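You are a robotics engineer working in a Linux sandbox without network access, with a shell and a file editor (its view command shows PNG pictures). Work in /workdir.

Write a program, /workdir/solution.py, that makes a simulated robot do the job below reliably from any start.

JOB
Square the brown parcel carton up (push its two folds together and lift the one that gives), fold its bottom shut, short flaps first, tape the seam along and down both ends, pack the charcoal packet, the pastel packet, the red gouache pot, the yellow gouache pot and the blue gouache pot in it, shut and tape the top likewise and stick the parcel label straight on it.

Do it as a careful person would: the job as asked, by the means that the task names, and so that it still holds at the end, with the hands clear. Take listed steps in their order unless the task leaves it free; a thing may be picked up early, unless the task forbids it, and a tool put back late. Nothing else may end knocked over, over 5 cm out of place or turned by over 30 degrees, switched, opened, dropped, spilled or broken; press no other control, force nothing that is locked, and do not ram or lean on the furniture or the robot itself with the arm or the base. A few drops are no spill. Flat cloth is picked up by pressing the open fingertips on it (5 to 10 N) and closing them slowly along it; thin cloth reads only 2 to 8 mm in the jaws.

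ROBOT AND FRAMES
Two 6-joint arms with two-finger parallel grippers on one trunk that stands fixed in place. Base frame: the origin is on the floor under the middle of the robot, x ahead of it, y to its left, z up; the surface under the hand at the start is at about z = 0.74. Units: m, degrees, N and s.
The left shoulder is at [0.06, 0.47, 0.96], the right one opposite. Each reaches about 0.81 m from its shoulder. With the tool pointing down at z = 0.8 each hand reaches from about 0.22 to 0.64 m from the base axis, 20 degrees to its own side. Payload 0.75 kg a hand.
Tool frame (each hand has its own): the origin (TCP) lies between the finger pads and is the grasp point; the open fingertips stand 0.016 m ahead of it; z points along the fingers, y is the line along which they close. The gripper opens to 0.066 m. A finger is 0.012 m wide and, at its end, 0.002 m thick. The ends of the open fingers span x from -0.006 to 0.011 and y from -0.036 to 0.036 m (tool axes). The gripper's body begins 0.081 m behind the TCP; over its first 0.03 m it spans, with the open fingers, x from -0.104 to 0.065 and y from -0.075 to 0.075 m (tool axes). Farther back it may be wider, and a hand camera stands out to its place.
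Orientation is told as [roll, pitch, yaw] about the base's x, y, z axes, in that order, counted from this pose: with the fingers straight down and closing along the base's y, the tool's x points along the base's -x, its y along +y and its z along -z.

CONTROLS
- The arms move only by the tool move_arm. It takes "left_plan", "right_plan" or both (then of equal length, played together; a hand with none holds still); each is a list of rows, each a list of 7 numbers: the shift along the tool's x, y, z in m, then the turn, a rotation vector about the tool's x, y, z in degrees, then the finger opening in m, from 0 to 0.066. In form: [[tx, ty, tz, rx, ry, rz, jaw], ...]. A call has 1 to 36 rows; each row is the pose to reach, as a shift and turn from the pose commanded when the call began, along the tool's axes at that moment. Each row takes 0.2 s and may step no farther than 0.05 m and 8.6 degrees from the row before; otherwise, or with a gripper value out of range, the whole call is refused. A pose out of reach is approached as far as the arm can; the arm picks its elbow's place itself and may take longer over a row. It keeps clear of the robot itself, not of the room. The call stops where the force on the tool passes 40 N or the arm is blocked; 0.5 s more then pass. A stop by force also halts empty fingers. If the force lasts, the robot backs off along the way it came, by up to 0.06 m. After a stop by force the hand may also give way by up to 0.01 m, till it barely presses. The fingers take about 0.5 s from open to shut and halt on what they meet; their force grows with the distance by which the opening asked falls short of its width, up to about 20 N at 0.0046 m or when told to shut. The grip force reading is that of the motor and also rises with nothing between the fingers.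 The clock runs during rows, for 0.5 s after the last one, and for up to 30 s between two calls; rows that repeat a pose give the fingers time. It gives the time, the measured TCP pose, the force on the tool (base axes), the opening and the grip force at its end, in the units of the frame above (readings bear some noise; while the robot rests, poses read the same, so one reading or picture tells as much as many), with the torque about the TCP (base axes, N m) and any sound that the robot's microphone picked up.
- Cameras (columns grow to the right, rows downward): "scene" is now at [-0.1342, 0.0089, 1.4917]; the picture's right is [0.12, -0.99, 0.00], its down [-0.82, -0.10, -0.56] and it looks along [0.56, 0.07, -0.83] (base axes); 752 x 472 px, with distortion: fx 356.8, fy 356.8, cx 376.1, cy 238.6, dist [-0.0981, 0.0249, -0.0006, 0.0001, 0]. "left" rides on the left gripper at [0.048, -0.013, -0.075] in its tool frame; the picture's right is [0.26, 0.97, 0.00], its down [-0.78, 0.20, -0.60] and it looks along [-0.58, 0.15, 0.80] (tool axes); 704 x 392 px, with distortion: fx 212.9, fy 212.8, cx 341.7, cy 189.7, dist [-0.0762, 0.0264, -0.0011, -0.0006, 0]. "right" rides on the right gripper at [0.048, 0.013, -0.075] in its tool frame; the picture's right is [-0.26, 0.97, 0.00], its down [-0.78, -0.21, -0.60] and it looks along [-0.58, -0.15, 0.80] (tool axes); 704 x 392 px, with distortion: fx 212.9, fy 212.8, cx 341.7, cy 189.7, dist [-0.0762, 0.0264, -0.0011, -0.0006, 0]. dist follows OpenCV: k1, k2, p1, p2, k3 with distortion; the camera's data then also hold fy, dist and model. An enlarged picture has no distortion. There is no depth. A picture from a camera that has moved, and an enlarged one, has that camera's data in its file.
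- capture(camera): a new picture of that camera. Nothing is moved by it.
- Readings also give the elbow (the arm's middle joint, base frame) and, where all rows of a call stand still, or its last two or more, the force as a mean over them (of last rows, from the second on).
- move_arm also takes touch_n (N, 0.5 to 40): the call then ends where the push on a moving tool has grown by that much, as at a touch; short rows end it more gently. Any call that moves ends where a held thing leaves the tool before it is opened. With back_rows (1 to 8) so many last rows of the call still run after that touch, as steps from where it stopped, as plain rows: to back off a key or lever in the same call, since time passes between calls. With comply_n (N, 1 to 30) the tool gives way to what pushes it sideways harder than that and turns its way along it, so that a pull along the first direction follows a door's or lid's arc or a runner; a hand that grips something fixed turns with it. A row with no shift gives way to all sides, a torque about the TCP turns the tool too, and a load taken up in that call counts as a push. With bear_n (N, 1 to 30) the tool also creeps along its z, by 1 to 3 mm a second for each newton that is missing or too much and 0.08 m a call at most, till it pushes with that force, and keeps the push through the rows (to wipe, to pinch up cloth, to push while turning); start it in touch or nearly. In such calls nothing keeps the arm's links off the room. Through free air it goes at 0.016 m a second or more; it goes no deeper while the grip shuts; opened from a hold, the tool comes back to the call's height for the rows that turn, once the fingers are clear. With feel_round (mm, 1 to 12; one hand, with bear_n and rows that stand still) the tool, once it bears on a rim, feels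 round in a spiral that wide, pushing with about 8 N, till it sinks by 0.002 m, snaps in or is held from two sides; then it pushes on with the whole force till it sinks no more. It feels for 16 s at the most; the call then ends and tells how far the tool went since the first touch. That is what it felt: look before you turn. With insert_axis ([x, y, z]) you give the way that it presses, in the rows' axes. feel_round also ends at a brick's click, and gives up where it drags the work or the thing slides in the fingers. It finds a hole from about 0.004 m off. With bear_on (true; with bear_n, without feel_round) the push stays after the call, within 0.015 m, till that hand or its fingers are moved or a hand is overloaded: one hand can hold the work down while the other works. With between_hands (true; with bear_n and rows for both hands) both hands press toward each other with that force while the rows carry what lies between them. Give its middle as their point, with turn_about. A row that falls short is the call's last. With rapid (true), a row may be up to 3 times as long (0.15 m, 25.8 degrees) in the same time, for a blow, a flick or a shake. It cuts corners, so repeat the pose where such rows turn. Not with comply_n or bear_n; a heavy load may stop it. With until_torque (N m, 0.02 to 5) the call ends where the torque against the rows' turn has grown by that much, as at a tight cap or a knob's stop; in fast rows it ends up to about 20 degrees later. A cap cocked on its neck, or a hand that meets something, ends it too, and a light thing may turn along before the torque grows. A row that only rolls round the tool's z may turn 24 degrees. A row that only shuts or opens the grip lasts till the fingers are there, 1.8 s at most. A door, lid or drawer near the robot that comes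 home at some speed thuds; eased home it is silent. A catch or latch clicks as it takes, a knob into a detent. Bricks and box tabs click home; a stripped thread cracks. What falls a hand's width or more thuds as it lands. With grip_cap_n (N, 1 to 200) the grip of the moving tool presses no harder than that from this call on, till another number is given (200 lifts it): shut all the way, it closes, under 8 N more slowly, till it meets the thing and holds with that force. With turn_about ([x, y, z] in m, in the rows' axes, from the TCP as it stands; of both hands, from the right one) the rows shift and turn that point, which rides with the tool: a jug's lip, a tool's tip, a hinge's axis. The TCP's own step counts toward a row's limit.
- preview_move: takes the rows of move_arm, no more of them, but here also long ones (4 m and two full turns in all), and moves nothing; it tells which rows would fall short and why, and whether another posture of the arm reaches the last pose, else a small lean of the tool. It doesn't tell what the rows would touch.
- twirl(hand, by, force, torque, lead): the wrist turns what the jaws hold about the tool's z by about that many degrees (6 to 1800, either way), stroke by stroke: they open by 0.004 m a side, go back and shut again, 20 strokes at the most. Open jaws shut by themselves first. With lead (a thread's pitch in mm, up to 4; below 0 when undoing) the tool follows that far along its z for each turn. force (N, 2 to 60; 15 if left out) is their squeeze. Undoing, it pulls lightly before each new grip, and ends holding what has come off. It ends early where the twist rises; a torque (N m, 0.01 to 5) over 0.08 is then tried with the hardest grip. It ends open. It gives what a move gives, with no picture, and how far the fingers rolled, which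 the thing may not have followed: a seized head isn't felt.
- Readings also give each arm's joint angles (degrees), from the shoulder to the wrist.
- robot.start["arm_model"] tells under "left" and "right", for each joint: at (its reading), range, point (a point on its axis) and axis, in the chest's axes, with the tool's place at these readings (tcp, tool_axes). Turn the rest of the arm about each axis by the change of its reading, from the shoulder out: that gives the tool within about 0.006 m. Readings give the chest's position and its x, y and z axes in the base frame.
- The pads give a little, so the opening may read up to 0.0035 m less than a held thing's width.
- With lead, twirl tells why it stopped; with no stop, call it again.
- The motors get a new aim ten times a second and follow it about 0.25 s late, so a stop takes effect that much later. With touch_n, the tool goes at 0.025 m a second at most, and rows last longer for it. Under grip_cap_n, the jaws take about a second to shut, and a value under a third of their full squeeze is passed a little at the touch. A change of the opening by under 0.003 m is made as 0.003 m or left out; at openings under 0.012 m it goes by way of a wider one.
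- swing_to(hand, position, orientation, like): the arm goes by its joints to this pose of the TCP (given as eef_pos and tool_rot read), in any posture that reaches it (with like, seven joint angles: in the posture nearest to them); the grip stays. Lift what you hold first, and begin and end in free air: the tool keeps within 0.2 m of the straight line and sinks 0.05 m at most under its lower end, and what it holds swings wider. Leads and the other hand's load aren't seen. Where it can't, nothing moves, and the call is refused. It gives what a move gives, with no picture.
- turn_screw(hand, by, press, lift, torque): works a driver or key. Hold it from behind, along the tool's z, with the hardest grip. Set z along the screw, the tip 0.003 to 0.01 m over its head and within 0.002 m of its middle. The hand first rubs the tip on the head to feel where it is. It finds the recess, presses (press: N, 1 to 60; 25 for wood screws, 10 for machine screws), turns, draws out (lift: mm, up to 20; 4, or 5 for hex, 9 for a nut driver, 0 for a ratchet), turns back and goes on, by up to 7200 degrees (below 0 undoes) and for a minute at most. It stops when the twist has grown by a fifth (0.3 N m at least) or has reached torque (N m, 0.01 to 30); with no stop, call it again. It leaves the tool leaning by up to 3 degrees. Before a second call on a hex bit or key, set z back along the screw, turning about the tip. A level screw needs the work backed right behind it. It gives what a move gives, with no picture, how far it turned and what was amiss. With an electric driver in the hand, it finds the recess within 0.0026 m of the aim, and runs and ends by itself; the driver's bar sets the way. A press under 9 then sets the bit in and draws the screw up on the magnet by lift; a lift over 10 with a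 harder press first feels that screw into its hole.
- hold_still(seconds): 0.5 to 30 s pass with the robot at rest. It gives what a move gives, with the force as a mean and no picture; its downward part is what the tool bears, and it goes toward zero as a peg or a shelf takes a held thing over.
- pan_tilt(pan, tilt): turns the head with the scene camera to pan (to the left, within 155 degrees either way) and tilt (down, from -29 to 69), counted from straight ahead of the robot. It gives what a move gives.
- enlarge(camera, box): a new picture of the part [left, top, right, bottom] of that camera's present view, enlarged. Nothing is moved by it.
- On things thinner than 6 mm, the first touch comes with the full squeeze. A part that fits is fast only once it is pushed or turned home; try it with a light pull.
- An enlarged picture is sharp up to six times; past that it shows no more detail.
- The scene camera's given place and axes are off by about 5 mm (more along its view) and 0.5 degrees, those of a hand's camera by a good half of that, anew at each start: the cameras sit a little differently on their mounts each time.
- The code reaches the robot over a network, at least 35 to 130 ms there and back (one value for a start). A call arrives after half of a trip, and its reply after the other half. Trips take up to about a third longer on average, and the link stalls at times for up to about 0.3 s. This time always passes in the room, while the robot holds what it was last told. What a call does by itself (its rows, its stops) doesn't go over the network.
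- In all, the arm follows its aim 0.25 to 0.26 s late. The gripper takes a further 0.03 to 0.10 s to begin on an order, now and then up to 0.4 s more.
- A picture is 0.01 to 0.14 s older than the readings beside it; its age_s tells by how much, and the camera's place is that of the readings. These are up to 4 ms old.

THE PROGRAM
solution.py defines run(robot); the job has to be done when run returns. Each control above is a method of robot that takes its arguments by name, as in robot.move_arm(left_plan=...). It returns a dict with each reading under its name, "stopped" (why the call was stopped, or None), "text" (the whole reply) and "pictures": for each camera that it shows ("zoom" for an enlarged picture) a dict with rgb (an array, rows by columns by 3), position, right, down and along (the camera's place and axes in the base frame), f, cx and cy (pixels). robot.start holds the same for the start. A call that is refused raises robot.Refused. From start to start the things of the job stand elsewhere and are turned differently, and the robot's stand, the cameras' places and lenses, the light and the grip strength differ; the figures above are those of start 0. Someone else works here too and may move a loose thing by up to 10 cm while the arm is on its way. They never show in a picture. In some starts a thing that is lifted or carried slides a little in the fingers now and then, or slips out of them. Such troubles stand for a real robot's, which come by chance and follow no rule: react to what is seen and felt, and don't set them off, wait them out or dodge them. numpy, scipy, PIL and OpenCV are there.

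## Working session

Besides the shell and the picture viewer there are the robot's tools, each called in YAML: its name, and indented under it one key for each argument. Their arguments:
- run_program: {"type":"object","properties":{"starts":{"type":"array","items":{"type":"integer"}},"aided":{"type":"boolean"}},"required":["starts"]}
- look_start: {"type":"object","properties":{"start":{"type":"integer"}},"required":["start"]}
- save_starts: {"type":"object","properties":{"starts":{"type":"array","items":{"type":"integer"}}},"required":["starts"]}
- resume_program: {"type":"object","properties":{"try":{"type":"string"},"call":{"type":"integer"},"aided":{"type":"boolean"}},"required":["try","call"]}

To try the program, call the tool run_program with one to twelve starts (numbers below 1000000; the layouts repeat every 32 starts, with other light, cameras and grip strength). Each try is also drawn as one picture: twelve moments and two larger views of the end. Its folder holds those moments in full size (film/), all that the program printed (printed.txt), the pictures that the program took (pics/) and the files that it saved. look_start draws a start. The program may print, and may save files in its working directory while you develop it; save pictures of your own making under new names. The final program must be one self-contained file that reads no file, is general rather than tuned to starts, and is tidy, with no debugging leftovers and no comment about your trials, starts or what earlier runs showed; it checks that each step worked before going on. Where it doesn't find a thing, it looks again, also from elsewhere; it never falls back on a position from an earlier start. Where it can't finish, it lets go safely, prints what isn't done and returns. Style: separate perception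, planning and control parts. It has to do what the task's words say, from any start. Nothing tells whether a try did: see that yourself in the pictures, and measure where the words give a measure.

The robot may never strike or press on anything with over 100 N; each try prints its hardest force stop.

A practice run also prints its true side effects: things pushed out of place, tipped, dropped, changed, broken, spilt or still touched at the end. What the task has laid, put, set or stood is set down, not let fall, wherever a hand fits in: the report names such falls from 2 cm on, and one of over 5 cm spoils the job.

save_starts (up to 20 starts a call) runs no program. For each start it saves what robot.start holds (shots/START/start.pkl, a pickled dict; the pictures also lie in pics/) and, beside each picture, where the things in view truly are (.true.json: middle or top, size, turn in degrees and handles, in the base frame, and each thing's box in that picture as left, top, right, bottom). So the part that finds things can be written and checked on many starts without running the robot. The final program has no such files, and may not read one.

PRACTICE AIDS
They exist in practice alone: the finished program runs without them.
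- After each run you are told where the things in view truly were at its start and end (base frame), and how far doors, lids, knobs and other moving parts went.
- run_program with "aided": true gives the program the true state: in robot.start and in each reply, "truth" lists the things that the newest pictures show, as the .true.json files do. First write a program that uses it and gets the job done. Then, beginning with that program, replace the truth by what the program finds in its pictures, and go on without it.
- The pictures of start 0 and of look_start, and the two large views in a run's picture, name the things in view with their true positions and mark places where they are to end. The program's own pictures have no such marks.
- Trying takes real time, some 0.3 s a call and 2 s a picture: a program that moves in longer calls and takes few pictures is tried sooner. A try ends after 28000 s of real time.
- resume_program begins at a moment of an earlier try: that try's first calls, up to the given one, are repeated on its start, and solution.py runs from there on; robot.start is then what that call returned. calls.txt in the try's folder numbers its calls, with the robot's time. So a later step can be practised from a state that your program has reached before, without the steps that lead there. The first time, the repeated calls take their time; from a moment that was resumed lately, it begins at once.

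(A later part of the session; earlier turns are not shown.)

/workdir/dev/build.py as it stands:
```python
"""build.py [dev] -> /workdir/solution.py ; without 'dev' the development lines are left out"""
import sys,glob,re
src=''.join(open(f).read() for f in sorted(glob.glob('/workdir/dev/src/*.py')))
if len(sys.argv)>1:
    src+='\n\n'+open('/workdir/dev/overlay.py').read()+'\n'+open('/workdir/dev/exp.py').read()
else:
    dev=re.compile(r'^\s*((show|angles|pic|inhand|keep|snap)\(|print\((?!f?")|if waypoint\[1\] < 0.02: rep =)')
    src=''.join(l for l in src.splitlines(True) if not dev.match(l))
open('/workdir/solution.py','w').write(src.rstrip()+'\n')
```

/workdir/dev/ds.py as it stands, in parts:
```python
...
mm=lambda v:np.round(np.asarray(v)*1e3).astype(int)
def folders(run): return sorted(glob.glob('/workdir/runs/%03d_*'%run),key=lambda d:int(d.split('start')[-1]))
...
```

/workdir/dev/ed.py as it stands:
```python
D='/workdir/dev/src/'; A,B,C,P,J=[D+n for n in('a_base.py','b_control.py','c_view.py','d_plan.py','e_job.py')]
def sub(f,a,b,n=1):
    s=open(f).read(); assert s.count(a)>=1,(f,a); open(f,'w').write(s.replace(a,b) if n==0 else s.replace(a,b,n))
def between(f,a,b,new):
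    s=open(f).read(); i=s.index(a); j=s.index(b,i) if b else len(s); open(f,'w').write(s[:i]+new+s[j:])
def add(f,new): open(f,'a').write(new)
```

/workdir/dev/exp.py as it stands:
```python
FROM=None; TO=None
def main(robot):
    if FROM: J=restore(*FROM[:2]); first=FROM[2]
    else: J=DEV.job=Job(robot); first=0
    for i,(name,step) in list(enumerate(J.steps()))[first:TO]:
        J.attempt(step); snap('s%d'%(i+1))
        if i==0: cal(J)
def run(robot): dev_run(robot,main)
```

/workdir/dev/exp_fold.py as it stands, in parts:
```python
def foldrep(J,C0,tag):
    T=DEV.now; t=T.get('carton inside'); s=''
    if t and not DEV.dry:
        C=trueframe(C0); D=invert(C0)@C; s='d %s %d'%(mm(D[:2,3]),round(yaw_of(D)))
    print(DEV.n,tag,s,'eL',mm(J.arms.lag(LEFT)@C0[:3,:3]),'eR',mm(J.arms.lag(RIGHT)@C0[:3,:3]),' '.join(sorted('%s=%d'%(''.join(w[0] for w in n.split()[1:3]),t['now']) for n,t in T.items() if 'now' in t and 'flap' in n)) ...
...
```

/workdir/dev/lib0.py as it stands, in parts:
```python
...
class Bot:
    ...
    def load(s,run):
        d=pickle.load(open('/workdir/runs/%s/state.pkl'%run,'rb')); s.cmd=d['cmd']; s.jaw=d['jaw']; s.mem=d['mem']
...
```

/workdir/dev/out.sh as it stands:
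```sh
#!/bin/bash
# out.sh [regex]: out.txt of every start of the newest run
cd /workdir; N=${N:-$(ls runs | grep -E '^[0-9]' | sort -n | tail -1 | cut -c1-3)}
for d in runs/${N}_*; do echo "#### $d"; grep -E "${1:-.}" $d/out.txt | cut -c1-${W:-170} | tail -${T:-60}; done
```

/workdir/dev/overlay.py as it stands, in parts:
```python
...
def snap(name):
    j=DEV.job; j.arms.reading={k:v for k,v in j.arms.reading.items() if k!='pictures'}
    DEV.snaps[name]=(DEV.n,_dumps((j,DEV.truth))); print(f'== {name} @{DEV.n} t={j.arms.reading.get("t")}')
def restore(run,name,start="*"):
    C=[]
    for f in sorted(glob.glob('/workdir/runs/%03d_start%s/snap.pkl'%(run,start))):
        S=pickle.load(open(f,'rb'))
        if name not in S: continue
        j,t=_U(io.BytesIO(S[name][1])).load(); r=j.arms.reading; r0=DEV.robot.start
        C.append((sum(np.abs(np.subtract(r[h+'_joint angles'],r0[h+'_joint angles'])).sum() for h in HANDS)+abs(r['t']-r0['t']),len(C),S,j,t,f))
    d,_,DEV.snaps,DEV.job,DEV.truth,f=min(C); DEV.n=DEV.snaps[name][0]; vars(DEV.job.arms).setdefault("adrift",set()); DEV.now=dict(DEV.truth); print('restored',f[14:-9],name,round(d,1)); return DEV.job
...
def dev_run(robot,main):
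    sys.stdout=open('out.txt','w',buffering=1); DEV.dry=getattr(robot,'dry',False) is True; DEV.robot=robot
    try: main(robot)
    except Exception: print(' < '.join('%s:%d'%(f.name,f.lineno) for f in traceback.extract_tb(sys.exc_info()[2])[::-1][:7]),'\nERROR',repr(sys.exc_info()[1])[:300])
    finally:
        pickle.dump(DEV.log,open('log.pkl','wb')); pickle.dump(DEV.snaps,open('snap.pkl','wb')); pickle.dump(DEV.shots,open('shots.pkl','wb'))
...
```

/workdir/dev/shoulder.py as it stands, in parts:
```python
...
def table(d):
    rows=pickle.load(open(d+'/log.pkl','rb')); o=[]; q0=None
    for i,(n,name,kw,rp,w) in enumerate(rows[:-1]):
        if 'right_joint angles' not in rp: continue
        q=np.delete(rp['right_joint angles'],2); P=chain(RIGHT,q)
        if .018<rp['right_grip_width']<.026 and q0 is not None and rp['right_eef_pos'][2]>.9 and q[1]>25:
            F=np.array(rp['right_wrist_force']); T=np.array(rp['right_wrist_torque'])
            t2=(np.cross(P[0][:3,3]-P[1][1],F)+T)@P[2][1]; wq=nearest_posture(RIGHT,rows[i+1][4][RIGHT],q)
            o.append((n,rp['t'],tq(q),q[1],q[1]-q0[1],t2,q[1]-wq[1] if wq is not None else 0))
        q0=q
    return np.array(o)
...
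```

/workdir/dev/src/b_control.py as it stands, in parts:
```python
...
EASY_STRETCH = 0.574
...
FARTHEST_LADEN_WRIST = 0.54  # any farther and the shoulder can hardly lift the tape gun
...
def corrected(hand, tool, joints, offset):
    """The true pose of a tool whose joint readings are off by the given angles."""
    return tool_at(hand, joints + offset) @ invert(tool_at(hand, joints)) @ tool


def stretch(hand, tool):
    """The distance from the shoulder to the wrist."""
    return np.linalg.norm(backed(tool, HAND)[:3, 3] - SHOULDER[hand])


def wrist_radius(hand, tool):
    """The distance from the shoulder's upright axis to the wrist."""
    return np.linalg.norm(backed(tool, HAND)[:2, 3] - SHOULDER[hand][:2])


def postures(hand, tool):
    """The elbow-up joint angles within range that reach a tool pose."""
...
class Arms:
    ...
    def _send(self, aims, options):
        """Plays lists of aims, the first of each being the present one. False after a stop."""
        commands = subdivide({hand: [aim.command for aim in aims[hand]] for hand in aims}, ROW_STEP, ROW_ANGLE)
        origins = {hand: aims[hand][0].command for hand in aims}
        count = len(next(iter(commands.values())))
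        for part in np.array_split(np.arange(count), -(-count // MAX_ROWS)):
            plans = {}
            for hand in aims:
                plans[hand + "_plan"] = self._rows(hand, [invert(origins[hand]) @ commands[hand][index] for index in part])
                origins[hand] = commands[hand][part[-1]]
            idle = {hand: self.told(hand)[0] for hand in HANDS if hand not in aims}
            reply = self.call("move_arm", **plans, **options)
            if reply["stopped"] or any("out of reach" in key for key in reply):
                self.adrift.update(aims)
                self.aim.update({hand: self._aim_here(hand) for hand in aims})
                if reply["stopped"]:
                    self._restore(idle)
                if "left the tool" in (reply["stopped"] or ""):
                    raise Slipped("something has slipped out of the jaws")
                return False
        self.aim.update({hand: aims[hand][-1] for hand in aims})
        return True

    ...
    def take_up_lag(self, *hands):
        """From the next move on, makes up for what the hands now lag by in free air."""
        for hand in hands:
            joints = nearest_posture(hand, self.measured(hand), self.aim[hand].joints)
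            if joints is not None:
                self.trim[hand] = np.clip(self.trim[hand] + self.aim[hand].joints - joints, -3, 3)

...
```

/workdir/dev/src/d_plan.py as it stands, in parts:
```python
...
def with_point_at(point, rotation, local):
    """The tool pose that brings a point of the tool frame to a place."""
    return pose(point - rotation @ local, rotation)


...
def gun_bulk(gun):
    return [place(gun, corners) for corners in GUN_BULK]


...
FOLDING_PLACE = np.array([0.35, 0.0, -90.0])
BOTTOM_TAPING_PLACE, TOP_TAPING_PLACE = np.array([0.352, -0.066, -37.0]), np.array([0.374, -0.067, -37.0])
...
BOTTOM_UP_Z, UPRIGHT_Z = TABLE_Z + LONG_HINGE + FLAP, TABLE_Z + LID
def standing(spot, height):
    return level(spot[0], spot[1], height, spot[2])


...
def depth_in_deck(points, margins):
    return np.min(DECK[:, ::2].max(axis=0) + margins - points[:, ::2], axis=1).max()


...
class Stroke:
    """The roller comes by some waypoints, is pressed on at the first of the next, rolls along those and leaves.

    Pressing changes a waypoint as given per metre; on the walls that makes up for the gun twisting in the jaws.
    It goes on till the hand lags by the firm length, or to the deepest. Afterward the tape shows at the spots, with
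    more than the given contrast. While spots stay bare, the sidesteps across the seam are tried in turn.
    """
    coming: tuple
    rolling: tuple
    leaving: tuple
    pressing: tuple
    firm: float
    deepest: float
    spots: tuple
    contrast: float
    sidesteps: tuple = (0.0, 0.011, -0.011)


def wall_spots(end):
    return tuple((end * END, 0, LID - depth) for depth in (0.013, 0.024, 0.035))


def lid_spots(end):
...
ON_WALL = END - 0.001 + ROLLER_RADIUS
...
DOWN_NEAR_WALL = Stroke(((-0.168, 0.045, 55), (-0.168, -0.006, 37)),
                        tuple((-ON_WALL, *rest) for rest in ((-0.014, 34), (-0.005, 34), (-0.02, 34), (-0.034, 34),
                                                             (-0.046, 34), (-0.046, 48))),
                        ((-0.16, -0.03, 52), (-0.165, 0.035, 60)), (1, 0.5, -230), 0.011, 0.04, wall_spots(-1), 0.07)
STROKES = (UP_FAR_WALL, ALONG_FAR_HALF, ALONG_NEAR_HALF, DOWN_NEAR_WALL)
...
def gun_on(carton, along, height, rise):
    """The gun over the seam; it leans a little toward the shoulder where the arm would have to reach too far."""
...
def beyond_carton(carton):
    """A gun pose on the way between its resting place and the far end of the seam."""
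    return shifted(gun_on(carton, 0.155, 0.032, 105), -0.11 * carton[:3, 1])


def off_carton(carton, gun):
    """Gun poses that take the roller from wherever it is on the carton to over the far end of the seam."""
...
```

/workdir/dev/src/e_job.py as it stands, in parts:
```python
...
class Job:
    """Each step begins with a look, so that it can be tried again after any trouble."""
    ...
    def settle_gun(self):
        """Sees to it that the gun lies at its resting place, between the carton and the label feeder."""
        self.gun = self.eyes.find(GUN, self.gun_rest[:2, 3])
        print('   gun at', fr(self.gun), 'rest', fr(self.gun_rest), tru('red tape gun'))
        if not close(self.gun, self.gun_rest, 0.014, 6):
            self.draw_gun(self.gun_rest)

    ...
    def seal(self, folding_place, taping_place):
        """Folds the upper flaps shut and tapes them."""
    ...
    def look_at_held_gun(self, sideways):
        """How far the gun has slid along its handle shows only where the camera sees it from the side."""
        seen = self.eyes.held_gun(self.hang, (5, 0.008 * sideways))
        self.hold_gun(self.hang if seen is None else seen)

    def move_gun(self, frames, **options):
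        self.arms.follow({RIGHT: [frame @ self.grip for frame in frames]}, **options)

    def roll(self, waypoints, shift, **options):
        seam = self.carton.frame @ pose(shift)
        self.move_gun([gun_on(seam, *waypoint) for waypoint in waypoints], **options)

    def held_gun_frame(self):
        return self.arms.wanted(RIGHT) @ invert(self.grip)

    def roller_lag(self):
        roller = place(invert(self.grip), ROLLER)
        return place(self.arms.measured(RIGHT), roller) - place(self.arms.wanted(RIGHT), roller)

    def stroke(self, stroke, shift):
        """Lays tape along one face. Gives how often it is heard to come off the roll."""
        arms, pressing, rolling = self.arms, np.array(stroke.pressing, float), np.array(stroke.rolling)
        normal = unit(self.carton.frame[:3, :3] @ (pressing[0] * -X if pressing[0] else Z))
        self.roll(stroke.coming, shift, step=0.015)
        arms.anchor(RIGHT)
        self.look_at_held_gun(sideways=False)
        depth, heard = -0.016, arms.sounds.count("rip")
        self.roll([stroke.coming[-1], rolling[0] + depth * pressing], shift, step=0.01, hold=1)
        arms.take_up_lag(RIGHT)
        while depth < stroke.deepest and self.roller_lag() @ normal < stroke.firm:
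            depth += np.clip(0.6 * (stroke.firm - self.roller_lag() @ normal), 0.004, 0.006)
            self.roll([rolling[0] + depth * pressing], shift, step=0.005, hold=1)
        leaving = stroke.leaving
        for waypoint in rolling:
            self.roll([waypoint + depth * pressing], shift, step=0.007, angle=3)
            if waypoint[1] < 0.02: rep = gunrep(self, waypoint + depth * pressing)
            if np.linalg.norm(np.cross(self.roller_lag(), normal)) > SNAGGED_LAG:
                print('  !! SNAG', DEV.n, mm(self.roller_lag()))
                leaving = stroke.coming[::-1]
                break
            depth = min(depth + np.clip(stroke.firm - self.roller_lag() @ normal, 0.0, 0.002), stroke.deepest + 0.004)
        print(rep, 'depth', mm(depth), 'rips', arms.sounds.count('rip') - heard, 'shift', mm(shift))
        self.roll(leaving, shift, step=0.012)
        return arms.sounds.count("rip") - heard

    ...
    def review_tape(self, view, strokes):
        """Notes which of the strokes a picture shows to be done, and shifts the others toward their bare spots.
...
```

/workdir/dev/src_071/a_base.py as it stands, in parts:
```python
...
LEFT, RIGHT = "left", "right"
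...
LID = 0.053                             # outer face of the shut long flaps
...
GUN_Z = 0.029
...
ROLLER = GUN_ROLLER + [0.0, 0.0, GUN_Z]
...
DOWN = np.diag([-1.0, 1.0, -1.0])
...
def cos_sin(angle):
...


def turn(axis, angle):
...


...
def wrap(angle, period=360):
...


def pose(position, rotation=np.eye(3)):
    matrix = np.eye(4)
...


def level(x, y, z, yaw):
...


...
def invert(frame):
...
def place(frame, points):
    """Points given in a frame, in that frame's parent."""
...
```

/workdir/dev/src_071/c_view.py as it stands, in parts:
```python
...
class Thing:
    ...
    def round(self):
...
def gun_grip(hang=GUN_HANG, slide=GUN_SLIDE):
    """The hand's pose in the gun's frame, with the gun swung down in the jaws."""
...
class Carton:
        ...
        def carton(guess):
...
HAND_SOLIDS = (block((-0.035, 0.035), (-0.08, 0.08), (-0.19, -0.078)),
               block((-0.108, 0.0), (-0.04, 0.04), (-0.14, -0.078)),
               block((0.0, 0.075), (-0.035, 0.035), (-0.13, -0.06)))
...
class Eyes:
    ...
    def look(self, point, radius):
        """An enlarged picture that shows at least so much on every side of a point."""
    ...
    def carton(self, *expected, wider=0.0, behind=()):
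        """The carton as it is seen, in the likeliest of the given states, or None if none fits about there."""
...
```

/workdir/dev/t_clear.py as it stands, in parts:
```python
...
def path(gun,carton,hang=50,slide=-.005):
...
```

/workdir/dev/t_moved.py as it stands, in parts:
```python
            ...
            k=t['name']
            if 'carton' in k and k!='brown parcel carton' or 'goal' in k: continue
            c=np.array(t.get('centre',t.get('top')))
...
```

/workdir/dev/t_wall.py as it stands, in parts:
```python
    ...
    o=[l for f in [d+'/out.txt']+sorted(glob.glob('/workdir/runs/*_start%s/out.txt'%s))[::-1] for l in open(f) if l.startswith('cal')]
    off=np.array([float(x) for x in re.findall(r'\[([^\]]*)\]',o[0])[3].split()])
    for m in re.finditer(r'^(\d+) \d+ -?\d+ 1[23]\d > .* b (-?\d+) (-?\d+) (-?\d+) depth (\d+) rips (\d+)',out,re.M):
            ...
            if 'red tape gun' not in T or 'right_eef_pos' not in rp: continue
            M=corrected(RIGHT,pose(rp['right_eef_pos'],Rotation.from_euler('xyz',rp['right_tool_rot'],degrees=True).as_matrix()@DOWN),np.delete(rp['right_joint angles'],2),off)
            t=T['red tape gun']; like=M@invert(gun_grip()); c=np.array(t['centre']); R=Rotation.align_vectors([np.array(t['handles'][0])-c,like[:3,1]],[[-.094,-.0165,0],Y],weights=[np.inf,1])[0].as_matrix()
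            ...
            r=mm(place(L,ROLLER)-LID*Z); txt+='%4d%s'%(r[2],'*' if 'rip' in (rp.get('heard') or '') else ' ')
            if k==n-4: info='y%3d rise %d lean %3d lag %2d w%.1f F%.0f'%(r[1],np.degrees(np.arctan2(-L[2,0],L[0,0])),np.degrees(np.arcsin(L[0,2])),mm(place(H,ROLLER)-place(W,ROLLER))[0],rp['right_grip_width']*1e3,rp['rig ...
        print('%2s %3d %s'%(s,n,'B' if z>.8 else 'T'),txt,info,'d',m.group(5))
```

```bash
cd /workdir/dev; head -12 ds.py | cut -c1-200; grep -n "seen Carton.*90. 90" ../runs/081_start21/out.txt | head -4 | cut -c1-120; n=$(grep -E "^[0-9]+ -1[01][0-9] -[0-9]+ " ../runs/081_start17/out.txt | head -1 | cut -d' ' -f1); python3 rep.py 81 17 $((n-12)) $n; sed -n 228,270p src/c_view.py; grep -n "GUN_\|ROLLER" src/a_base.py
```

```text
import sys,glob,pickle,cv2,numpy as np,os
sys.dont_write_bytecode=True
for f in sorted(glob.glob('/workdir/dev/src/*.py')): exec(compile(open(f).read(),f,'exec'))
np.set_printoptions(precision=3,suppress=True,linewidth=200)
mm=lambda v:np.round(np.asarray(v)*1e3).astype(int)
def folders(run): return sorted(glob.glob('/workdir/runs/%03d_*'%run),key=lambda d:int(d.split('start')[-1]))
def shots(run,tag=None,start=None):
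    out=[]
    for d in folders(run):
        st=int(d.split('start')[-1])
        if start is not None and st not in np.atleast_1d(start) or not os.path.exists(d+'/shots.pkl'): continue
        for s in pickle.load(open(d+'/shots.pkl','rb')):
44:   seen Carton [369 -68] -37 [90. 90.] 0.8 0.99 0.01 | true in [364 -64 921] y-37.0
49:   seen Carton [363 -69] -36 [90. 90.] 0.83 0.96 0.03 | true in [358 -69 921] y-38.0
62:   seen Carton [360 -71] -35 [90. 90.] 0.93 0.96 0.03 | true in [353 -70 921] y-37.0
71:   seen Carton [360 -71] -35 [90. 90.] 0.93 0.96 0.03 | true in [354 -70 921] y-37.0
217 -131 15 -18 34 | -131 14 -18 35 | -132 0 -17 36 b 356 -61 -37 
218 -125 15 -15 33 | -130 13 -18 34 | -132 -1 -19 36 b 356 -61 -37 
219 -121 15 -13 32 | -127 14 -16 33 | -131 -3 -20 35 b 356 -61 -37 rip
220 -118 14 -11 31 | -126 12 -17 32 | -132 -7 -22 35 b 357 -61 -37 
221 -114 14 -9 30 | -123 12 -13 32 | -131 -8 -22 36 b 357 -61 -37 
222 -110 14 -7 29 | -120 13 -11 31 | -132 -8 -22 36 b 357 -61 -37 
223 -106 14 -5 28 | -119 13 -10 30 | -132 -7 -24 37 b 357 -61 -37 
224 -106 14 -5 28 | -118 13 -10 30 | -130 -9 -23 36 b 357 -61 -37 
225 -106 14 4 28 | -118 13 -5 30 | -131 -9 -20 37 b 357 -61 -37 rip
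226 -106 14 -11 28 | -117 12 -13 30 | -131 -9 -28 37 b 357 -61 -37 
227 -106 14 -25 28 | -117 12 -27 30 | -131 -9 -42 37 b 357 -61 -37 rip
228 -106 15 -37 28 | -117 13 -38 30 | -131 -8 -53 37 b 357 -62 -37 
229 -108 14 -40 43 | -117 12 -46 44 | -134 -10 -54 50 b 358 -62 -37 snap
    """The same pot, lying on its side."""
    solid = drum(0, 0, 0.0205, (-0.026, 0.026)) @ turn(Y, 90).T + 0.021 * Z
    return replace(standing_pot, solids=(solid,), yaws=range(-90, 90, 10))


def wedge(half_length, half_width):
    """A part of the flat carton, which stands a little off the table toward its right fold."""
    across = (-half_width, half_width)
    return np.vstack([block((-half_length,), across, (0.0, 0.008)), block((half_length,), across, (0.006, 0.014)),
                      block((WIDTH - FLAT_HALF,), across, (0.0, 0.014))])


GOODS = (packet("charcoal packet", 0.14, 0.024, black), packet("pastel packet", 0.085, 0.022, among_goods(green)),
         pot("red gouache pot", red), pot("yellow gouache pot", yellow), pot("blue gouache pot", blue))
FLAT_CARTON = Thing("carton", (wedge(FLAT_HALF + 0.002, WALL / 2), wedge(FLAT_HALF - 0.003, WALL / 2 + FLAP)),
                    brown, TABLE_Z, range(-180, 0, 4))
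GUN = Thing("tape gun", (block((-0.153, -0.033), (-0.0255, -0.0055), (0.014, 0.044)), drum(0.036, 0.0085, 0.037, (0.054,))),
            red, TABLE_Z, range(-180, 180, 5))
LABEL = Thing("label", (block((-LABEL_LENGTH / 2, LABEL_LENGTH / 2), (-LABEL_WIDTH / 2, LABEL_WIDTH / 2), (0,)),),
              white, TABLE_Z + LABEL_Z, range(-90, 90, 5))


GUN_COLOURED = (GUN.solids[0], drum(*GUN_ROLL[:2], ROLL_RADIUS, (0.006, 0.054)),
                np.vstack([drum(*GUN_ROLLER[:2], ROLLER_RADIUS + 0.001, (0.006, 0.054)), block((0.075,), (0.045,), (0.006, 0.054))]))


def gun_grip(hang=GUN_HANG, slide=GUN_SLIDE):
    """The hand's pose in the gun's frame, with the gun swung down in the jaws."""
    return pose(GUN_HOLD + [slide, 0.0, GUN_Z - 0.004], turn(Y, -hang) @ rolled(DOWN, 180))


def label_grip(across=0.0, skew=0.0):
    """The hand's pose in the frame of the label's held end; the fingers come aslant from the right."""
    axes = tool_axes(turn(Z, 45) @ X, Z)
    return level(0.0, across, 0.0, skew) @ pose(-axes @ FINGERTIP, axes)


def hanging_label(tool, error, across, skew):
    """Corners of the label in a hand, whose place is in error by so much toward the label's free end."""
    sheet = block((LABEL_FREE - LABEL_LENGTH, LABEL_FREE), (-LABEL_WIDTH / 2, LABEL_WIDTH / 2), (0.0,))
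    return place(tool @ invert(label_grip(across, skew)), sheet @ turn(Y, LABEL_DROOP).T + error * turn(Y, -LABEL_BEND) @ X)


38:GUN_Z = 0.029
39:GUN_ROLLER = np.array([0.1415, -0.0505, 0.0])
40:ROLLER = GUN_ROLLER + [0.0, 0.0, GUN_Z]
41:GUN_ROLL = np.array([0.036, 0.0085, 0.0])
42:GUN_HOLD = np.array([-0.050, -0.0155, -0.006])
43:GUN_MASS, GUN_WEIGHT_AT = 0.58, np.array([0.02, 0.0, GUN_Z])
44:GUN_HANG, GUN_SLIDE = 50, -0.005  # how it swings down and slides in a light grip, till its handle rests on the hand
45:ROLLER_RADIUS, ROLL_RADIUS, HANDLE_WIDTH = 0.012, 0.054, 0.022
```

```bash
cd /workdir/dev; cat > nearstat.py <<'EOF'
"""near-wall press-in: (lag, true across) per call in contact up to the first rip, first stroke of each face"""
from ds import *
import re
for run in map(int,sys.argv[1:]):
  for d in folders(run):
    txt=open(d+'/out.txt').read(); rows=pickle.load(open(d+'/log.pkl','rb')); o=[l for l in txt.split('\n') if l.startswith('cal')]
    if not o: continue
    off=np.array([float(x) for x in re.findall(r'\[([^\]]*)\]',o[0])[3].split()]); gf=max(r[3].get('right_grip_force',0) for r in rows)
    ends=[int(m[1]) for m in re.finditer(r'^(\d+) -\d+ -[1-9]\d \d+ >.*shift \[0 0 0\]',txt,re.M)]
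    C=None; rec={}
    for i,(n,name,kw,rp,w) in enumerate(rows[:-1]):
        T={t['name'].replace('brown parcel ',''):t for t in rp.get('truth',[])}
        if 'carton inside' in T: t=T['carton inside']; C=level(*t['top'][:2],.876 if t['top'][2]>.88 else .793,wrap(t['yaw']+45,180)-45)
        e=next((e for e in ends if e-22<=n<=e),None)
        if e and name=='move_arm' and 'red tape gun' in T and C is not None:
            M=corrected(RIGHT,pose(rp['right_eef_pos'],Rotation.from_euler('xyz',rp['right_tool_rot'],degrees=True).as_matrix()@DOWN),np.delete(rp['right_joint angles'],2),off)
            t=T['red tape gun']; like=M@invert(gun_grip()); c=np.array(t['centre']); R=Rotation.align_vectors([np.array(t['handles'][0])-c,like[:3,1]],[[-.094,-.0165,0],Y],weights=[np.inf,1])[0].as_matrix()
            L=invert(C)@pose(c-GUN_Z*R[:,2],R); W=invert(C)@rows[i+1][4][RIGHT]@invert(gun_grip()); H=invert(C)@like
            p=mm(place(L,ROLLER)-LID*Z); lag=mm(place(W,ROLLER)-place(H,ROLLER))[0]
            if p[2]<0 and p[0]>-141 and lag>1: rec.setdefault((e,'B' if C[2,3]>.85 else 'T'),[]).append('%d/%d%s'%(lag,p[1],'*' if 'rip' in (rp.get('heard') or '') else ''))
    for (e,k),v in list(rec.items())[:2]: print(d[-11:].replace('_start','/').strip('/'),k,int(gf),' '.join(v[:11]))
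EOF
python3 nearstat.py 69 70 81
python3 - <<'EOF'
import sys; sys.path.insert(0,'/workdir/dev')
from ds import *
for pl,z in((BOTTOM_TAPING_PLACE,BOTTOM_UP_Z),(TOP_TAPING_PLACE,UPRIGHT_Z)):
    C=standing(pl,z)
    for r in (34,26,15,5,-5):
        G=gun_on(C,-ON_WALL+.02,-.036,r); T=G@gun_grip(); P=np.vstack(gun_bulk(G)+[place(T,np.vstack(HAND_SOLIDS))])
        print(r,'lean',round(np.degrees(np.arcsin(G[2,2]))),'stretch %.3f'%stretch(RIGHT,T),'deck',mm(depth_in_deck(P,0)),'minz',mm(P[:,2].min()),[q.round() for q in postures(RIGHT,T)])
EOF
```

```text
069/33 B 28 4/0 6/-2 8/-2 9/-2* 9/-5 10/-5 11/-10 11/-10 10/-15 11/-15 11/-17
069/33 T 28 3/2 3/-4 6/-4 8/-5* 10/-7 13/-11 13/-11 13/-8* 13/-11 12/-11 12/-12*
069/34 B 27 2/-1 4/-1 5/-4 8/-7 10/-12* 11/-18 11/-19 11/-20
069/34 T 27 3/-4 4/-4 5/-4 5/-6* 9/-7 11/-9 10/-9 10/-9 11/-12 11/-11* 11/-12*
069/36 B 20 2/3 3/-6 5/-9 6/-14 7/-18
069/36 T 20 2/20 4/19 5/11 7/2 9/0* 10/-5 12/-8 11/-9 11/-9 11/-7 11/-5*
069/37 B 28 4/-8 6/-10 8/-13 7/-21 9/-27
069/37 T 28 5/-5 7/-5 10/-5 10/-6 12/-9 12/-11 11/-9* 10/-12 11/-15 11/-15 10/-15
069/39 B 31 4/-1 6/-2 8/-3* 8/-12 9/-13 11/-14 10/-26*
069/40 B 33 2/3 5/3 6/0 8/1 9/-3 11/-2* 11/-2 9/-9 11/-9
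069/43 B 33 2/-8 3/-12 4/-13 5/-11* 9/-13 9/-14 11/-14 11/-14 10/-14 10/-15 11/-15*
069/43 T 33 3/-5 6/-5* 8/-7 11/-8 11/-8 10/-6 11/-6 11/-7* 11/-6* 8/-9*
069/45 B 33 4/0 8/-1 10/1* 10/0 12/-1 12/-1 12/-1 12/1* 12/1 12/0* 11/-1
069/45 T 33 2/-5 5/-8* 8/-9 10/-10 11/-11 11/-11 10/-10 10/-10* 11/-10 10/-10* 9/-11*
069/46 B 30 2/1 4/0 6/-3 6/-4 8/-3 10/-3* 10/-8 13/-10 13/-10 13/-8 13/-9
069/46 T 30 2/-7 5/-7 8/-6 10/-7* 9/-8* 10/-10 11/-13 15/-14 15/-14 14/-13* 14/-10
069/74 B 24 3/-1 5/-2 4/-5 7/-7 9/-8 9/-15* 11/-18
069/74 T 24 2/3 4/0 5/-3 7/-4 10/-4 11/-5* 12/-12 12/-12 12/-14 11/-13* 12/-17*
070/39 B 31 2/5 5/4 6/5 7/4* 9/3 11/1 12/-9 11/-8 11/-8* 11/-9* 11/-10
070/39 T 31 2/-5 5/-6 7/-7 8/-8* 10/-8 12/-11 11/-11 11/-11 11/-12* 11/-14* 11/-14*
070/40 B 33 2/4 5/6 7/5* 8/6 8/7 11/7 15/4 14/4 15/6* 14/7 14/8
070/40 T 33 3/9 7/11 7/9* 8/9* 10/6 11/4 12/3 12/3 12/2* 12/3* 12/2
070/46 B 31 2/-2 5/-3 6/-6 8/-4* 9/-6 12/-8 12/-10 11/-9 10/-15* 11/-17* 12/-19
070/46 T 31 3/4 6/4 7/-4* 10/-5 12/-6 11/-8 11/-7 11/-7* 12/-6 12/-8* 9/-9*
070/47 B 27 2/0 4/-1 6/0 7/-4 6/-7 8/-16* 10/-19
070/47 T 27 4/-1 6/-4 7/-5* 8/-6 8/-5 9/-7 11/-11 11/-11 10/-15 11/-16* 11/-16*
070/64 B 33 3/11 6/11 8/7* 10/8 11/9 10/9 11/8 10/8* 10/7 11/8* 10/6
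070/64 T 33 3/5 5/2 7/-1 8/-3* 9/-2 12/-3 11/-3 11/-3 11/-2* 11/-2 11/-1*
070/67 B 33 5/0 5/-3 8/-4* 9/-8 12/-12 12/-12 12/-11* 12/-12 11/-12* 12/-12
070/67 T 33 3/0 4/-6 6/-7 7/-5* 9/-7 11/-10 11/-10 11/-8* 11/-11 11/-8* 11/-8*
070/70 B 25 3/3 5/2 6/1 6/-1 8/-7* 13/-13 12/-13 12/-13 11/-16 11/-18
070/70 T 25 5/1 6/-1 6/-2 7/-5 8/-6 11/-8* 11/-8 10/-11 11/-11 11/-11 11/-11*
070/73 B 20 3/-12 5/-14
070/73 T 20 4/-3 4/-5 4/-10 7/-10 8/-16 9/-21* 10/-25
070/74 B 24 4/-6 5/-5 6/-6 4/-13 8/-13 9/-19* 9/-22 13/-26 13/-26 11/-29
070/74 T 24 3/-11 4/-14 6/-16 9/-21 11/-21* 11/-25 11/-29
070/76 B 33 3/0 5/0 8/-1 10/3* 11/4 11/4 11/2 10/0* 10/-5* 10/-7
070/76 T 33 3/-4 6/-6 9/-5* 11/-5 12/-7 12/-6 11/-6* 11/-6* 11/-7 11/-7* 8/-5*
081/17 B 33 5/-1 6/-3* 8/-7 9/-8 10/-8 14/-7 13/-9 12/-9* 11/-9 11/-9* 11/-8
081/17 T 33 6/5 9/4* 10/3 12/1 12/1 11/-2 11/-1 11/-2* 11/-3 9/-7
081/18 B 33 3/-7 5/-10 8/-10 8/-11* 9/-12 12/-13 12/-13 11/-14 10/-13* 11/-13* 11/-14
081/18 T 33 4/-4 6/-4 8/-6 10/-7* 12/-7 12/-9 10/-12 9/-18 11/-19 11/-18 10/-25
081/21 B 20 2/-8 3/-12 4/-21 7/-26 9/-26 10/-28 11/-33 12/-35 12/-35 10/-39 10/-40
081/21 B 20 3/-18 4/-18 4/-20 7/-22 7/-32 9/-33 9/-38 11/-40 12/-43 12/-43 12/-43
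34 lean -3 stretch 0.560 deck -46 minz 875 [array([100.,  41.,  56., -67.,  88.,  33.]), array([ 100.,   41.,   56.,  113.,  -88., -147.])]
26 lean -16 stretch 0.546 deck -44 minz 870 [array([105.,  45.,  63., -80.,  93.,  47.]), array([ 105.,   45.,   63.,  100.,  -93., -133.])]
15 lean -18 stretch 0.571 deck -44 minz 869 [array([106.,  58.,  50., -87., 100.,  42.]), array([ 106.,   58.,   50.,   93., -100., -138.])]
5 lean -18 stretch 0.597 deck 1 minz 834 []
-5 lean -18 stretch 0.620 deck 54 minz 781 []
34 lean -2 stretch 0.545 deck -29 minz 793 [array([ 97.,  45.,  63., -67.,  81.,  41.]), array([  97.,   45.,   63.,  113.,  -81., -139.])]
26 lean -12 stretch 0.540 deck -15 minz 788 [array([102.,  51.,  65., -79.,  88.,  53.]), array([ 102.,   51.,   65.,  101.,  -88., -127.])]
15 lean -18 stretch 0.569 deck 31 minz 786 [array([103.,  66.,  52., -87.,  98.,  51.]), array([ 103.,   66.,   52.,   93.,  -98., -129.])]
5 lean -18 stretch 0.602 deck 84 minz 751 []
-5 lean -18 stretch 0.633 deck 137 minz 698 []
```

```bash
cd /workdir; grep "== s4\|== s13" runs/081_start21/out.txt; python3 - <<'EOF'
import sys; sys.path.insert(0,'/workdir/dev')
from ed import *
between(J,'''        depth, heard = -0.016, arms.sounds.count("rip")''','''            if waypoint[1] < 0.02: rep''','''        depth, heard = -0.016, arms.sounds.count("rip")
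        self.roll([stroke.coming[-1], rolling[0] + depth * pressing], shift, step=0.01, hold=1)
        arms.take_up_lag(RIGHT)
        while depth < stroke.deepest and self.roller_lag() @ normal < stroke.firm:
            depth += np.clip(0.6 * (stroke.firm - self.roller_lag() @ normal), 0.004, 0.006)
            self.roll([rolling[0] + depth * pressing], shift + stroke.veering(depth), step=0.005, hold=1)
        leaving = stroke.leaving
        for waypoint in rolling:
            self.roll([waypoint + depth * pressing], shift + stroke.veering(depth), step=0.007, angle=3)
''')
sub(P,'''    sidesteps: tuple = (0.0, 0.011, -0.011)
''','''    sidesteps: tuple = (0.0, 0.011, -0.011)
    veer: float = 0.0

    def veering(self, depth):
        """The shift across the seam that makes up for the roller running off to the side when it is pressed deep."""
        return self.veer * max(depth - 0.018, 0.0) * Y
''')
EOF
cat > dev/exp_near.py <<'EOF'
class Done(Exception): pass
def gun_on(carton, along, height, rise):
    cos, sin = cos_sin(rise)
    handle = sin * Z - cos * X
    upright = turn(Z,np.interp(rise,[48,62],[YAW,0]))@np.column_stack([-handle, np.cross(Y, handle), -Y])
    def leaning(angle): return carton @ with_point_at(np.array([along, 0.0, LID + height]), turn(X, angle) @ upright, ROLLER)
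    def excess(tool): return max(stretch(RIGHT, tool) - EASY_STRETCH, wrist_radius(RIGHT, tool) - FARTHEST_LADEN_WRIST)
    leans = [18, 12, 6, 0]
    return leaning(np.interp(0.0, [excess(leaning(lean) @ gun_grip()) for lean in leans], leans))
def main(robot):
    J=restore(*FROM); print('cal 31 0 [-4  0  1] [ 0.  -0.   0.1] [ 0.9 -0.2  0.4 -2.2 -0.4  5.2] [-1.5 -0.4  0.1  3.9  0.5 -3.6]')
    st=Job.stroke
    if FROM[1]!='near':
        def stop(s,stroke,shift):
            if stroke is DOWN_NEAR_WALL: raise Done
            return st(s,stroke,shift)
        Job.stroke=stop
        try: J.seal(FOLDING_PLACE,BOTTOM_TAPING_PLACE)
        except Done: snap('near')
    st(J,replace(DOWN_NEAR_WALL,**KW),SIDE0*Y)
    C=J.carton.frame; J.move_gun(off_carton(C,J.held_gun_frame())+[beyond_carton(C)]); J.review_tape(J.eyes.look(place(C,LID*Z),.17),STROKES[3:]); J.look_at_held_gun(True)
def run(robot): dev_run(robot,main)
EOF
(echo "FROM=(81,'s4'); YAW=0; SIDE0=.003; KW=dict(veer=1.2)"; cat dev/exp_near.py) > dev/exp.py; python3 dev/build.py dev
```

```text
== s4 @113 t=259.9
== s13 @758 t=1505.3
```

resume_program:
  try: "081_start21"
  call: 113
  aided: true

```text
start 21: the program ran to its end; ended at 506 s after 128 calls; force stops 0; side effects: wj carton back bottom is still touched; wj gun is still touched; picture: runs/082_start21/film.png
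truly, at the start (base frame, m): brown parcel carton middle [0.402, 0.164, 0.742], turned -83.0 degrees; charcoal packet middle [0.553, 0.415, 0.76], turned -86.0 degrees; brown parcel carton inside top [0.358, 0.159, 0.828], turned -83.0 degrees; pastel packet middle [0.468, 0.409, 0.759], turned -86.0 degrees; red gouache pot middle [0.306, 0.354, 0.774], turned -86.0 degrees; yellow gouache pot middle [0.301, 0.444, 0.774], turned -86.0 degrees; blue gouache pot middle [0.378, 0.404, 0.774], turned -86.0 degrees; brown parcel carton back bottom flap middle [0.331, -0.016, 0.752], turned to 0.0 degrees (shut 90.0, open 0.0); parcel goods board middle [0.428, 0.407, 0.744], turned -86.0 degrees; brown parcel carton back wall middle [0.424, -0.004, 0.752], turned to 178.0 degrees (shut 90.0, open 0.0); brown parcel carton front bottom flap middle [0.309, 0.153, 0.742], turned to 0.0 degrees (shut 90.0, open 0.0); brown parcel carton left wall middle [0.398, 0.199, 0.749], turned to 2.0 degrees (shut 90.0, open 0.0); brown parcel carton left bottom flap middle [0.309, 0.188, 0.749], turned to 0.0 degrees (shut 90.0, open 0.0); brown parcel carton left top flap middle [0.487, 0.211, 0.749], turned to 0.0 degrees (shut 90.0, open 0.0); brown parcel carton back top flap middle [0.517, 0.008, 0.752], turned to 0.0 degrees (shut 90.0, open 0.0); red tape gun middle [0.378, -0.217, 0.769], turned 1.0 degrees
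truly, at the end (base frame, m): brown parcel carton middle [0.304, -0.14, 0.876], turned -37.0 degrees; charcoal packet middle [0.553, 0.415, 0.76], turned -86.0 degrees; brown parcel carton inside top [0.356, -0.07, 0.921], turned -37.0 degrees; pastel packet middle [0.468, 0.409, 0.759], turned -86.0 degrees; red gouache pot middle [0.306, 0.354, 0.774], turned -86.0 degrees; yellow gouache pot middle [0.301, 0.444, 0.774], turned -86.0 degrees; blue gouache pot middle [0.378, 0.404, 0.774], turned -86.0 degrees; parcel label middle [0.481, -0.436, 0.815], turned -80.0 degrees; brown parcel carton back bottom flap middle [0.388, -0.039, 0.927], turned to 90.4 degrees (shut 90.0, open 0.0); brown parcel carton back wall middle [0.413, -0.004, 0.876], turned to 92.3 degrees (shut 90.0, open 0.0); red tape gun middle [0.489, -0.304, 1.073], turned 132.0 degrees; brown parcel carton left bottom flap middle [0.295, -0.026, 0.92], turned to 94.4 degrees (shut 90.0, open 0.0); brown parcel carton front bottom flap middle [0.33, -0.105, 0.927], turned to 90.3 degrees (shut 90.0, open 0.0); brown parcel carton right bottom flap middle [0.423, -0.118, 0.92], turned to 94.0 degrees (shut 90.0, open 0.0); brown parcel carton left wall middle [0.261, 0.001, 0.876], turned to 87.7 degrees (shut 90.0, open 0.0); brown parcel carton back top flap middle [0.414, -0.004, 0.783], turned to -0.9 degrees (shut 90.0, open 0.0)
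truly, parts that move: brown parcel carton back bottom flap turns from 90 (shut) to 0 (open) degrees: 0 at the start, 0 to 90.4 on the way, 90.4 at the end; brown parcel carton back wall turns from 90 (shut) to 0 (open) degrees: 178 at the start, 45 to 178 on the way, 92.3 at the end; brown parcel carton front bottom flap turns from 90 (shut) to 0 (open) degrees: 0 at the start, 0 to 90.4 on the way, 90.3 at the end; brown parcel carton left wall turns from 90 (shut) to 0 (open) degrees: 2 at the start, 2 to 135 on the way, 87.7 at the end; brown parcel carton left bottom flap turns from 90 (shut) to 0 (open) degrees: 0 at the start, -8.2 to 155.5 on the way, 94.4 at the end; brown parcel carton left top flap turns from 90 (shut) to 0 (open) degrees: 0 at the start, 0 to 0 on the way, -0 at the end; brown parcel carton back top flap turns from 90 (shut) to 0 (open) degrees: 0 at the start, -1.4 to 4.4 on the way, -0.9 at the end; brown parcel carton front top flap turns from 90 (shut) to 0 (open) degrees: 0 at the start, -1.9 to 1.9 on the way, -1.9 at the end
```

```bash
cd /workdir; T=9 dev/out.sh; n=$(grep "== near" runs/082_start21/out.txt | sed 's/.*@\([0-9]*\).*/\1/'); cd dev; python3 rep.py 82 21 $((n+4)) $((n+24))
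```

```text
#### runs/082_start21
   gun 46.0 0 0.85 0.61 roller err [ 7 12  2]
201 8 2 96 > 10 -9 11 98 e 1 12 b 358 -68 -37 depth 10 rips 3 shift [0 0 0]
   gun 45.0 0 0.88 0.63 roller err [ 2 -4  8]
215 -122 2 85 > -125 -7 7 90 e -5 7 b 355 -69 -37 depth 12 rips 4 shift [0 0 0]
== near @216 t=471.4
   gun 43.0 0 0.75 0.62 roller err [ 3 -3  9]
237 -91 -24 37 > -147 -29 -52 57 e -8 -4 b 356 -70 -37 depth 44 rips 0 shift [0 3 0]
0.01 0.00 0.00    tape 3 ...
   gun 44.0 -12 0.93 0.81 roller err [ -5 -14   2]
220 -136 31 -20 36 | -135 29 -18 37 | -138 -1 -25 40 b 355 -69 -37 
221 -130 31 -17 35 | -130 29 -14 35 | -132 -1 -20 39 b 355 -69 -37 
222 -124 31 -14 33 | -126 30 -11 34 | -132 -2 -22 40 b 355 -69 -37 
223 -118 31 -11 32 | -120 29 -9 33 | -130 -8 -24 40 b 355 -69 -37 
224 -113 32 -8 31 | -119 30 -9 32 | -133 -11 -26 40 b 355 -70 -37 
225 -109 32 -6 30 | -116 31 -7 31 | -132 -18 -28 40 b 355 -70 -37 
226 -105 35 -4 29 | -114 33 -5 31 | -134 -18 -29 41 b 355 -70 -37 
227 -101 40 -1 28 | -110 38 -2 30 | -134 -23 -32 42 b 355 -70 -37 
228 -98 45 2 26 | -105 43 -1 28 | -140 -28 -38 44 b 355 -70 -37 
229 -94 50 4 25 | -102 49 3 27 | -139 -23 -39 44 b 355 -70 -37 
230 -90 54 7 24 | -99 53 7 26 | -140 -20 -41 45 b 355 -70 -37 snap
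231 -86 59 10 23 | -96 58 11 25 | -138 -18 -40 44 b 355 -70 -37 
232 -87 59 10 23 | -97 58 11 24 | -139 -19 -40 44 b 356 -70 -37 
233 -85 60 20 22 | -94 58 15 24 | -141 -17 -39 46 b 356 -70 -37 
234 -83 62 6 22 | -93 63 20 22 | -140 -15 -39 45 b 356 -70 -37 
235 -83 63 -7 22 | -94 63 -2 23 | -140 -17 -59 45 b 356 -70 -37 
236 -83 63 -19 22 | -93 62 -15 23 | -140 -17 -72 45 b 356 -70 -37 
237 -83 63 -27 38 | -92 64 -29 39 | -147 -29 -52 57 b 356 -70 -37 
238 -158 31 32 60 | -157 31 36 60 | -172 -20 28 67 b 356 -70 -37 
239 161 -75 29 105 | 165 -75 29 104 | 155 -98 27 109 b 356 -70 -37 
```

```bash
cd /workdir/dev; sed -e "s|'%d/%d%s'%(lag,p\[1\],'\*' if 'rip' in (rp.get('heard') or '') else '')|(lag,p[1],np.degrees(np.arctan2(-L[2,0],L[0,0])),'rip' in (rp.get('heard') or ''),np.degrees(np.arctan2(-H[2,0],H[0,0])))|" -e '$d' nearstat.py > nearstat2.py; cat >> nearstat2.py <<'EOF'
    for (e,k),v in list(rec.items())[:2]:
        v=np.array(v,float); r=v[v[:,3]>0]; f=v[np.argmax(v[:,0]>=7)]
        print(d[-11:].replace('_start','/').strip('/'),k,int(gf),'at lag7: true %d hand %d'%(f[2],f[4]),'rips at',r[:,2].round().astype(int),end=' | ' if k=='B' else '\n')
EOF
python3 nearstat2.py 70 81; python3 - <<'EOF'
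import sys; sys.path.insert(0,'/workdir/dev')
from ds import *
def g(carton, along, height, rise,yaw):
    cos, sin = cos_sin(rise); handle = sin * Z - cos * X
    upright = turn(Z,yaw)@np.column_stack([-handle, np.cross(Y, handle), -Y])
    def leaning(angle): return carton @ with_point_at(np.array([along, 0.0, LID + height]), turn(X, angle) @ upright, ROLLER)
    def excess(tool): return max(stretch(RIGHT, tool) - EASY_STRETCH, wrist_radius(RIGHT, tool) - FARTHEST_LADEN_WRIST)
    leans = [18, 12, 6, 0]; l=np.interp(0.0, [excess(leaning(lean) @ gun_grip()) for lean in leans], leans)
    return leaning(l),l
print()
for pl,z in((BOTTOM_TAPING_PLACE,BOTTOM_UP_Z),(TOP_TAPING_PLACE,UPRIGHT_Z)):
    C=standing(pl,z)
    for r in (34,28,24,20):
      print(r,end=': ')
      for yaw in (0,6,12):
        G,l=g(C,-ON_WALL+.01,-.04,r,yaw); T=G@gun_grip()
        print('lean %2d wr %.3f deck gun %3d hand %3d'%(l,wrist_radius(RIGHT,T),mm(depth_in_deck(np.vstack(gun_bulk(G)),0)),mm(depth_in_deck(place(T,np.vstack(HAND_SOLIDS)),0))),end=' | ')
      print()
EOF
```

```text
070/39 B 31 at lag7: true 38 hand 33 rips at [38 39 39] | 070/39 T 31 at lag7: true 36 hand 32 rips at [37 38 38 38]
070/40 B 33 at lag7: true 36 hand 34 rips at [37 38 38] | 070/40 T 33 at lag7: true 35 hand 33 rips at [36 37 38 38 51]
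070/46 B 31 at lag7: true 38 hand 33 rips at [39 39 39] | 070/46 T 31 at lag7: true 36 hand 31 rips at [37 38 38 51]
070/47 B 27 at lag7: true 37 hand 33 rips at [39] | 070/47 T 27 at lag7: true 36 hand 33 rips at [36 38 39 38]
070/64 B 33 at lag7: true 36 hand 35 rips at [36 37 37] | 070/64 T 33 at lag7: true 35 hand 34 rips at [36 37 37 50]
070/67 B 33 at lag7: true 38 hand 32 rips at [39 38 38] | 070/67 T 33 at lag7: true 38 hand 32 rips at [38 39 39 39]
070/70 B 25 at lag7: true 39 hand 32 rips at [40] | 070/70 T 25 at lag7: true 38 hand 32 rips at [39 40]
070/73 B 20 at lag7: true 38 hand 31 rips at [] | 070/73 T 20 at lag7: true 38 hand 30 rips at [39]
070/74 B 24 at lag7: true 39 hand 32 rips at [40] | 070/74 T 24 at lag7: true 38 hand 31 rips at [39]
070/76 B 33 at lag7: true 37 hand 34 rips at [38 38 38] | 070/76 T 33 at lag7: true 36 hand 33 rips at [36 37 37 37 49]
081/17 B 33 at lag7: true 35 hand 32 rips at [35 37 37] | 081/17 T 33 at lag7: true 34 hand 31 rips at [34 34]
081/18 B 33 at lag7: true 36 hand 34 rips at [37 38 38] | 081/18 T 33 at lag7: true 35 hand 31 rips at [36]
081/21 B 20 at lag7: true 41 hand 31 rips at [] | 081/21 B 20 at lag7: true 39 hand 31 rips at [] | 
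34: lean  6 wr 0.540 deck gun -39 hand -140 | lean  0 wr 0.527 deck gun -41 hand -147 | lean  0 wr 0.497 deck gun -42 hand -147 | 
28: lean 16 wr 0.540 deck gun -38 hand -102 | lean  0 wr 0.540 deck gun -41 hand -123 | lean  0 wr 0.510 deck gun -42 hand -124 | 
24: lean 18 wr 0.551 deck gun -37 hand -85 | lean  5 wr 0.540 deck gun -39 hand -98 | lean  0 wr 0.519 deck gun -42 hand -108 | 
20: lean 18 wr 0.564 deck gun -38 hand -69 | lean 13 wr 0.540 deck gun -39 hand -70 | lean  0 wr 0.526 deck gun -42 hand -92 | 
34: lean  4 wr 0.540 deck gun -23 hand -59 | lean  0 wr 0.522 deck gun -25 hand -64 | lean  0 wr 0.492 deck gun -25 hand -64 | 
28: lean 12 wr 0.540 deck gun -12 hand -25 | lean  0 wr 0.536 deck gun -19 hand -41 | lean  0 wr 0.505 deck gun -19 hand -41 | 
24: lean 18 wr 0.545 deck gun  -4 hand  -2 | lean  2 wr 0.540 deck gun -13 hand -21 | lean  0 wr 0.512 deck gun -14 hand -25 | 
20: lean 18 wr 0.558 deck gun   1 hand  14 | lean  8 wr 0.540 deck gun  -3 hand   4 | lean  0 wr 0.519 deck gun  -9 hand  -9 | 
```

```bash
cd /workdir; cat > /tmp/kw.txt <<'EOF'
KW=dict(veer=0.0,coming=((-0.168, 0.045, 55), (-0.168, -0.006, 29)),pressing=(1,0.6,-100),deepest=.03,
 rolling=tuple((-135e-3, *rest) for rest in ((-0.014, 26), (-0.005, 26), (-0.02, 26), (-0.034, 26),(-0.046, 26), (-0.046, 46))))
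EOF
(echo "FROM=(82,'near'); YAW=7; SIDE0=.003"; cat /tmp/kw.txt dev/exp_near.py) > dev/exp.py; python3 dev/build.py dev; grep -n "^END\|END *=\|END, " dev/src/a_base.py
```

```text
31:END = LENGTH / 2 + CARD                 # outer face of an end wall
51:LABEL_BEND, LABEL_DROOP = 45, 11  # the slope of its held end, and by how much the rest hangs down from that
```

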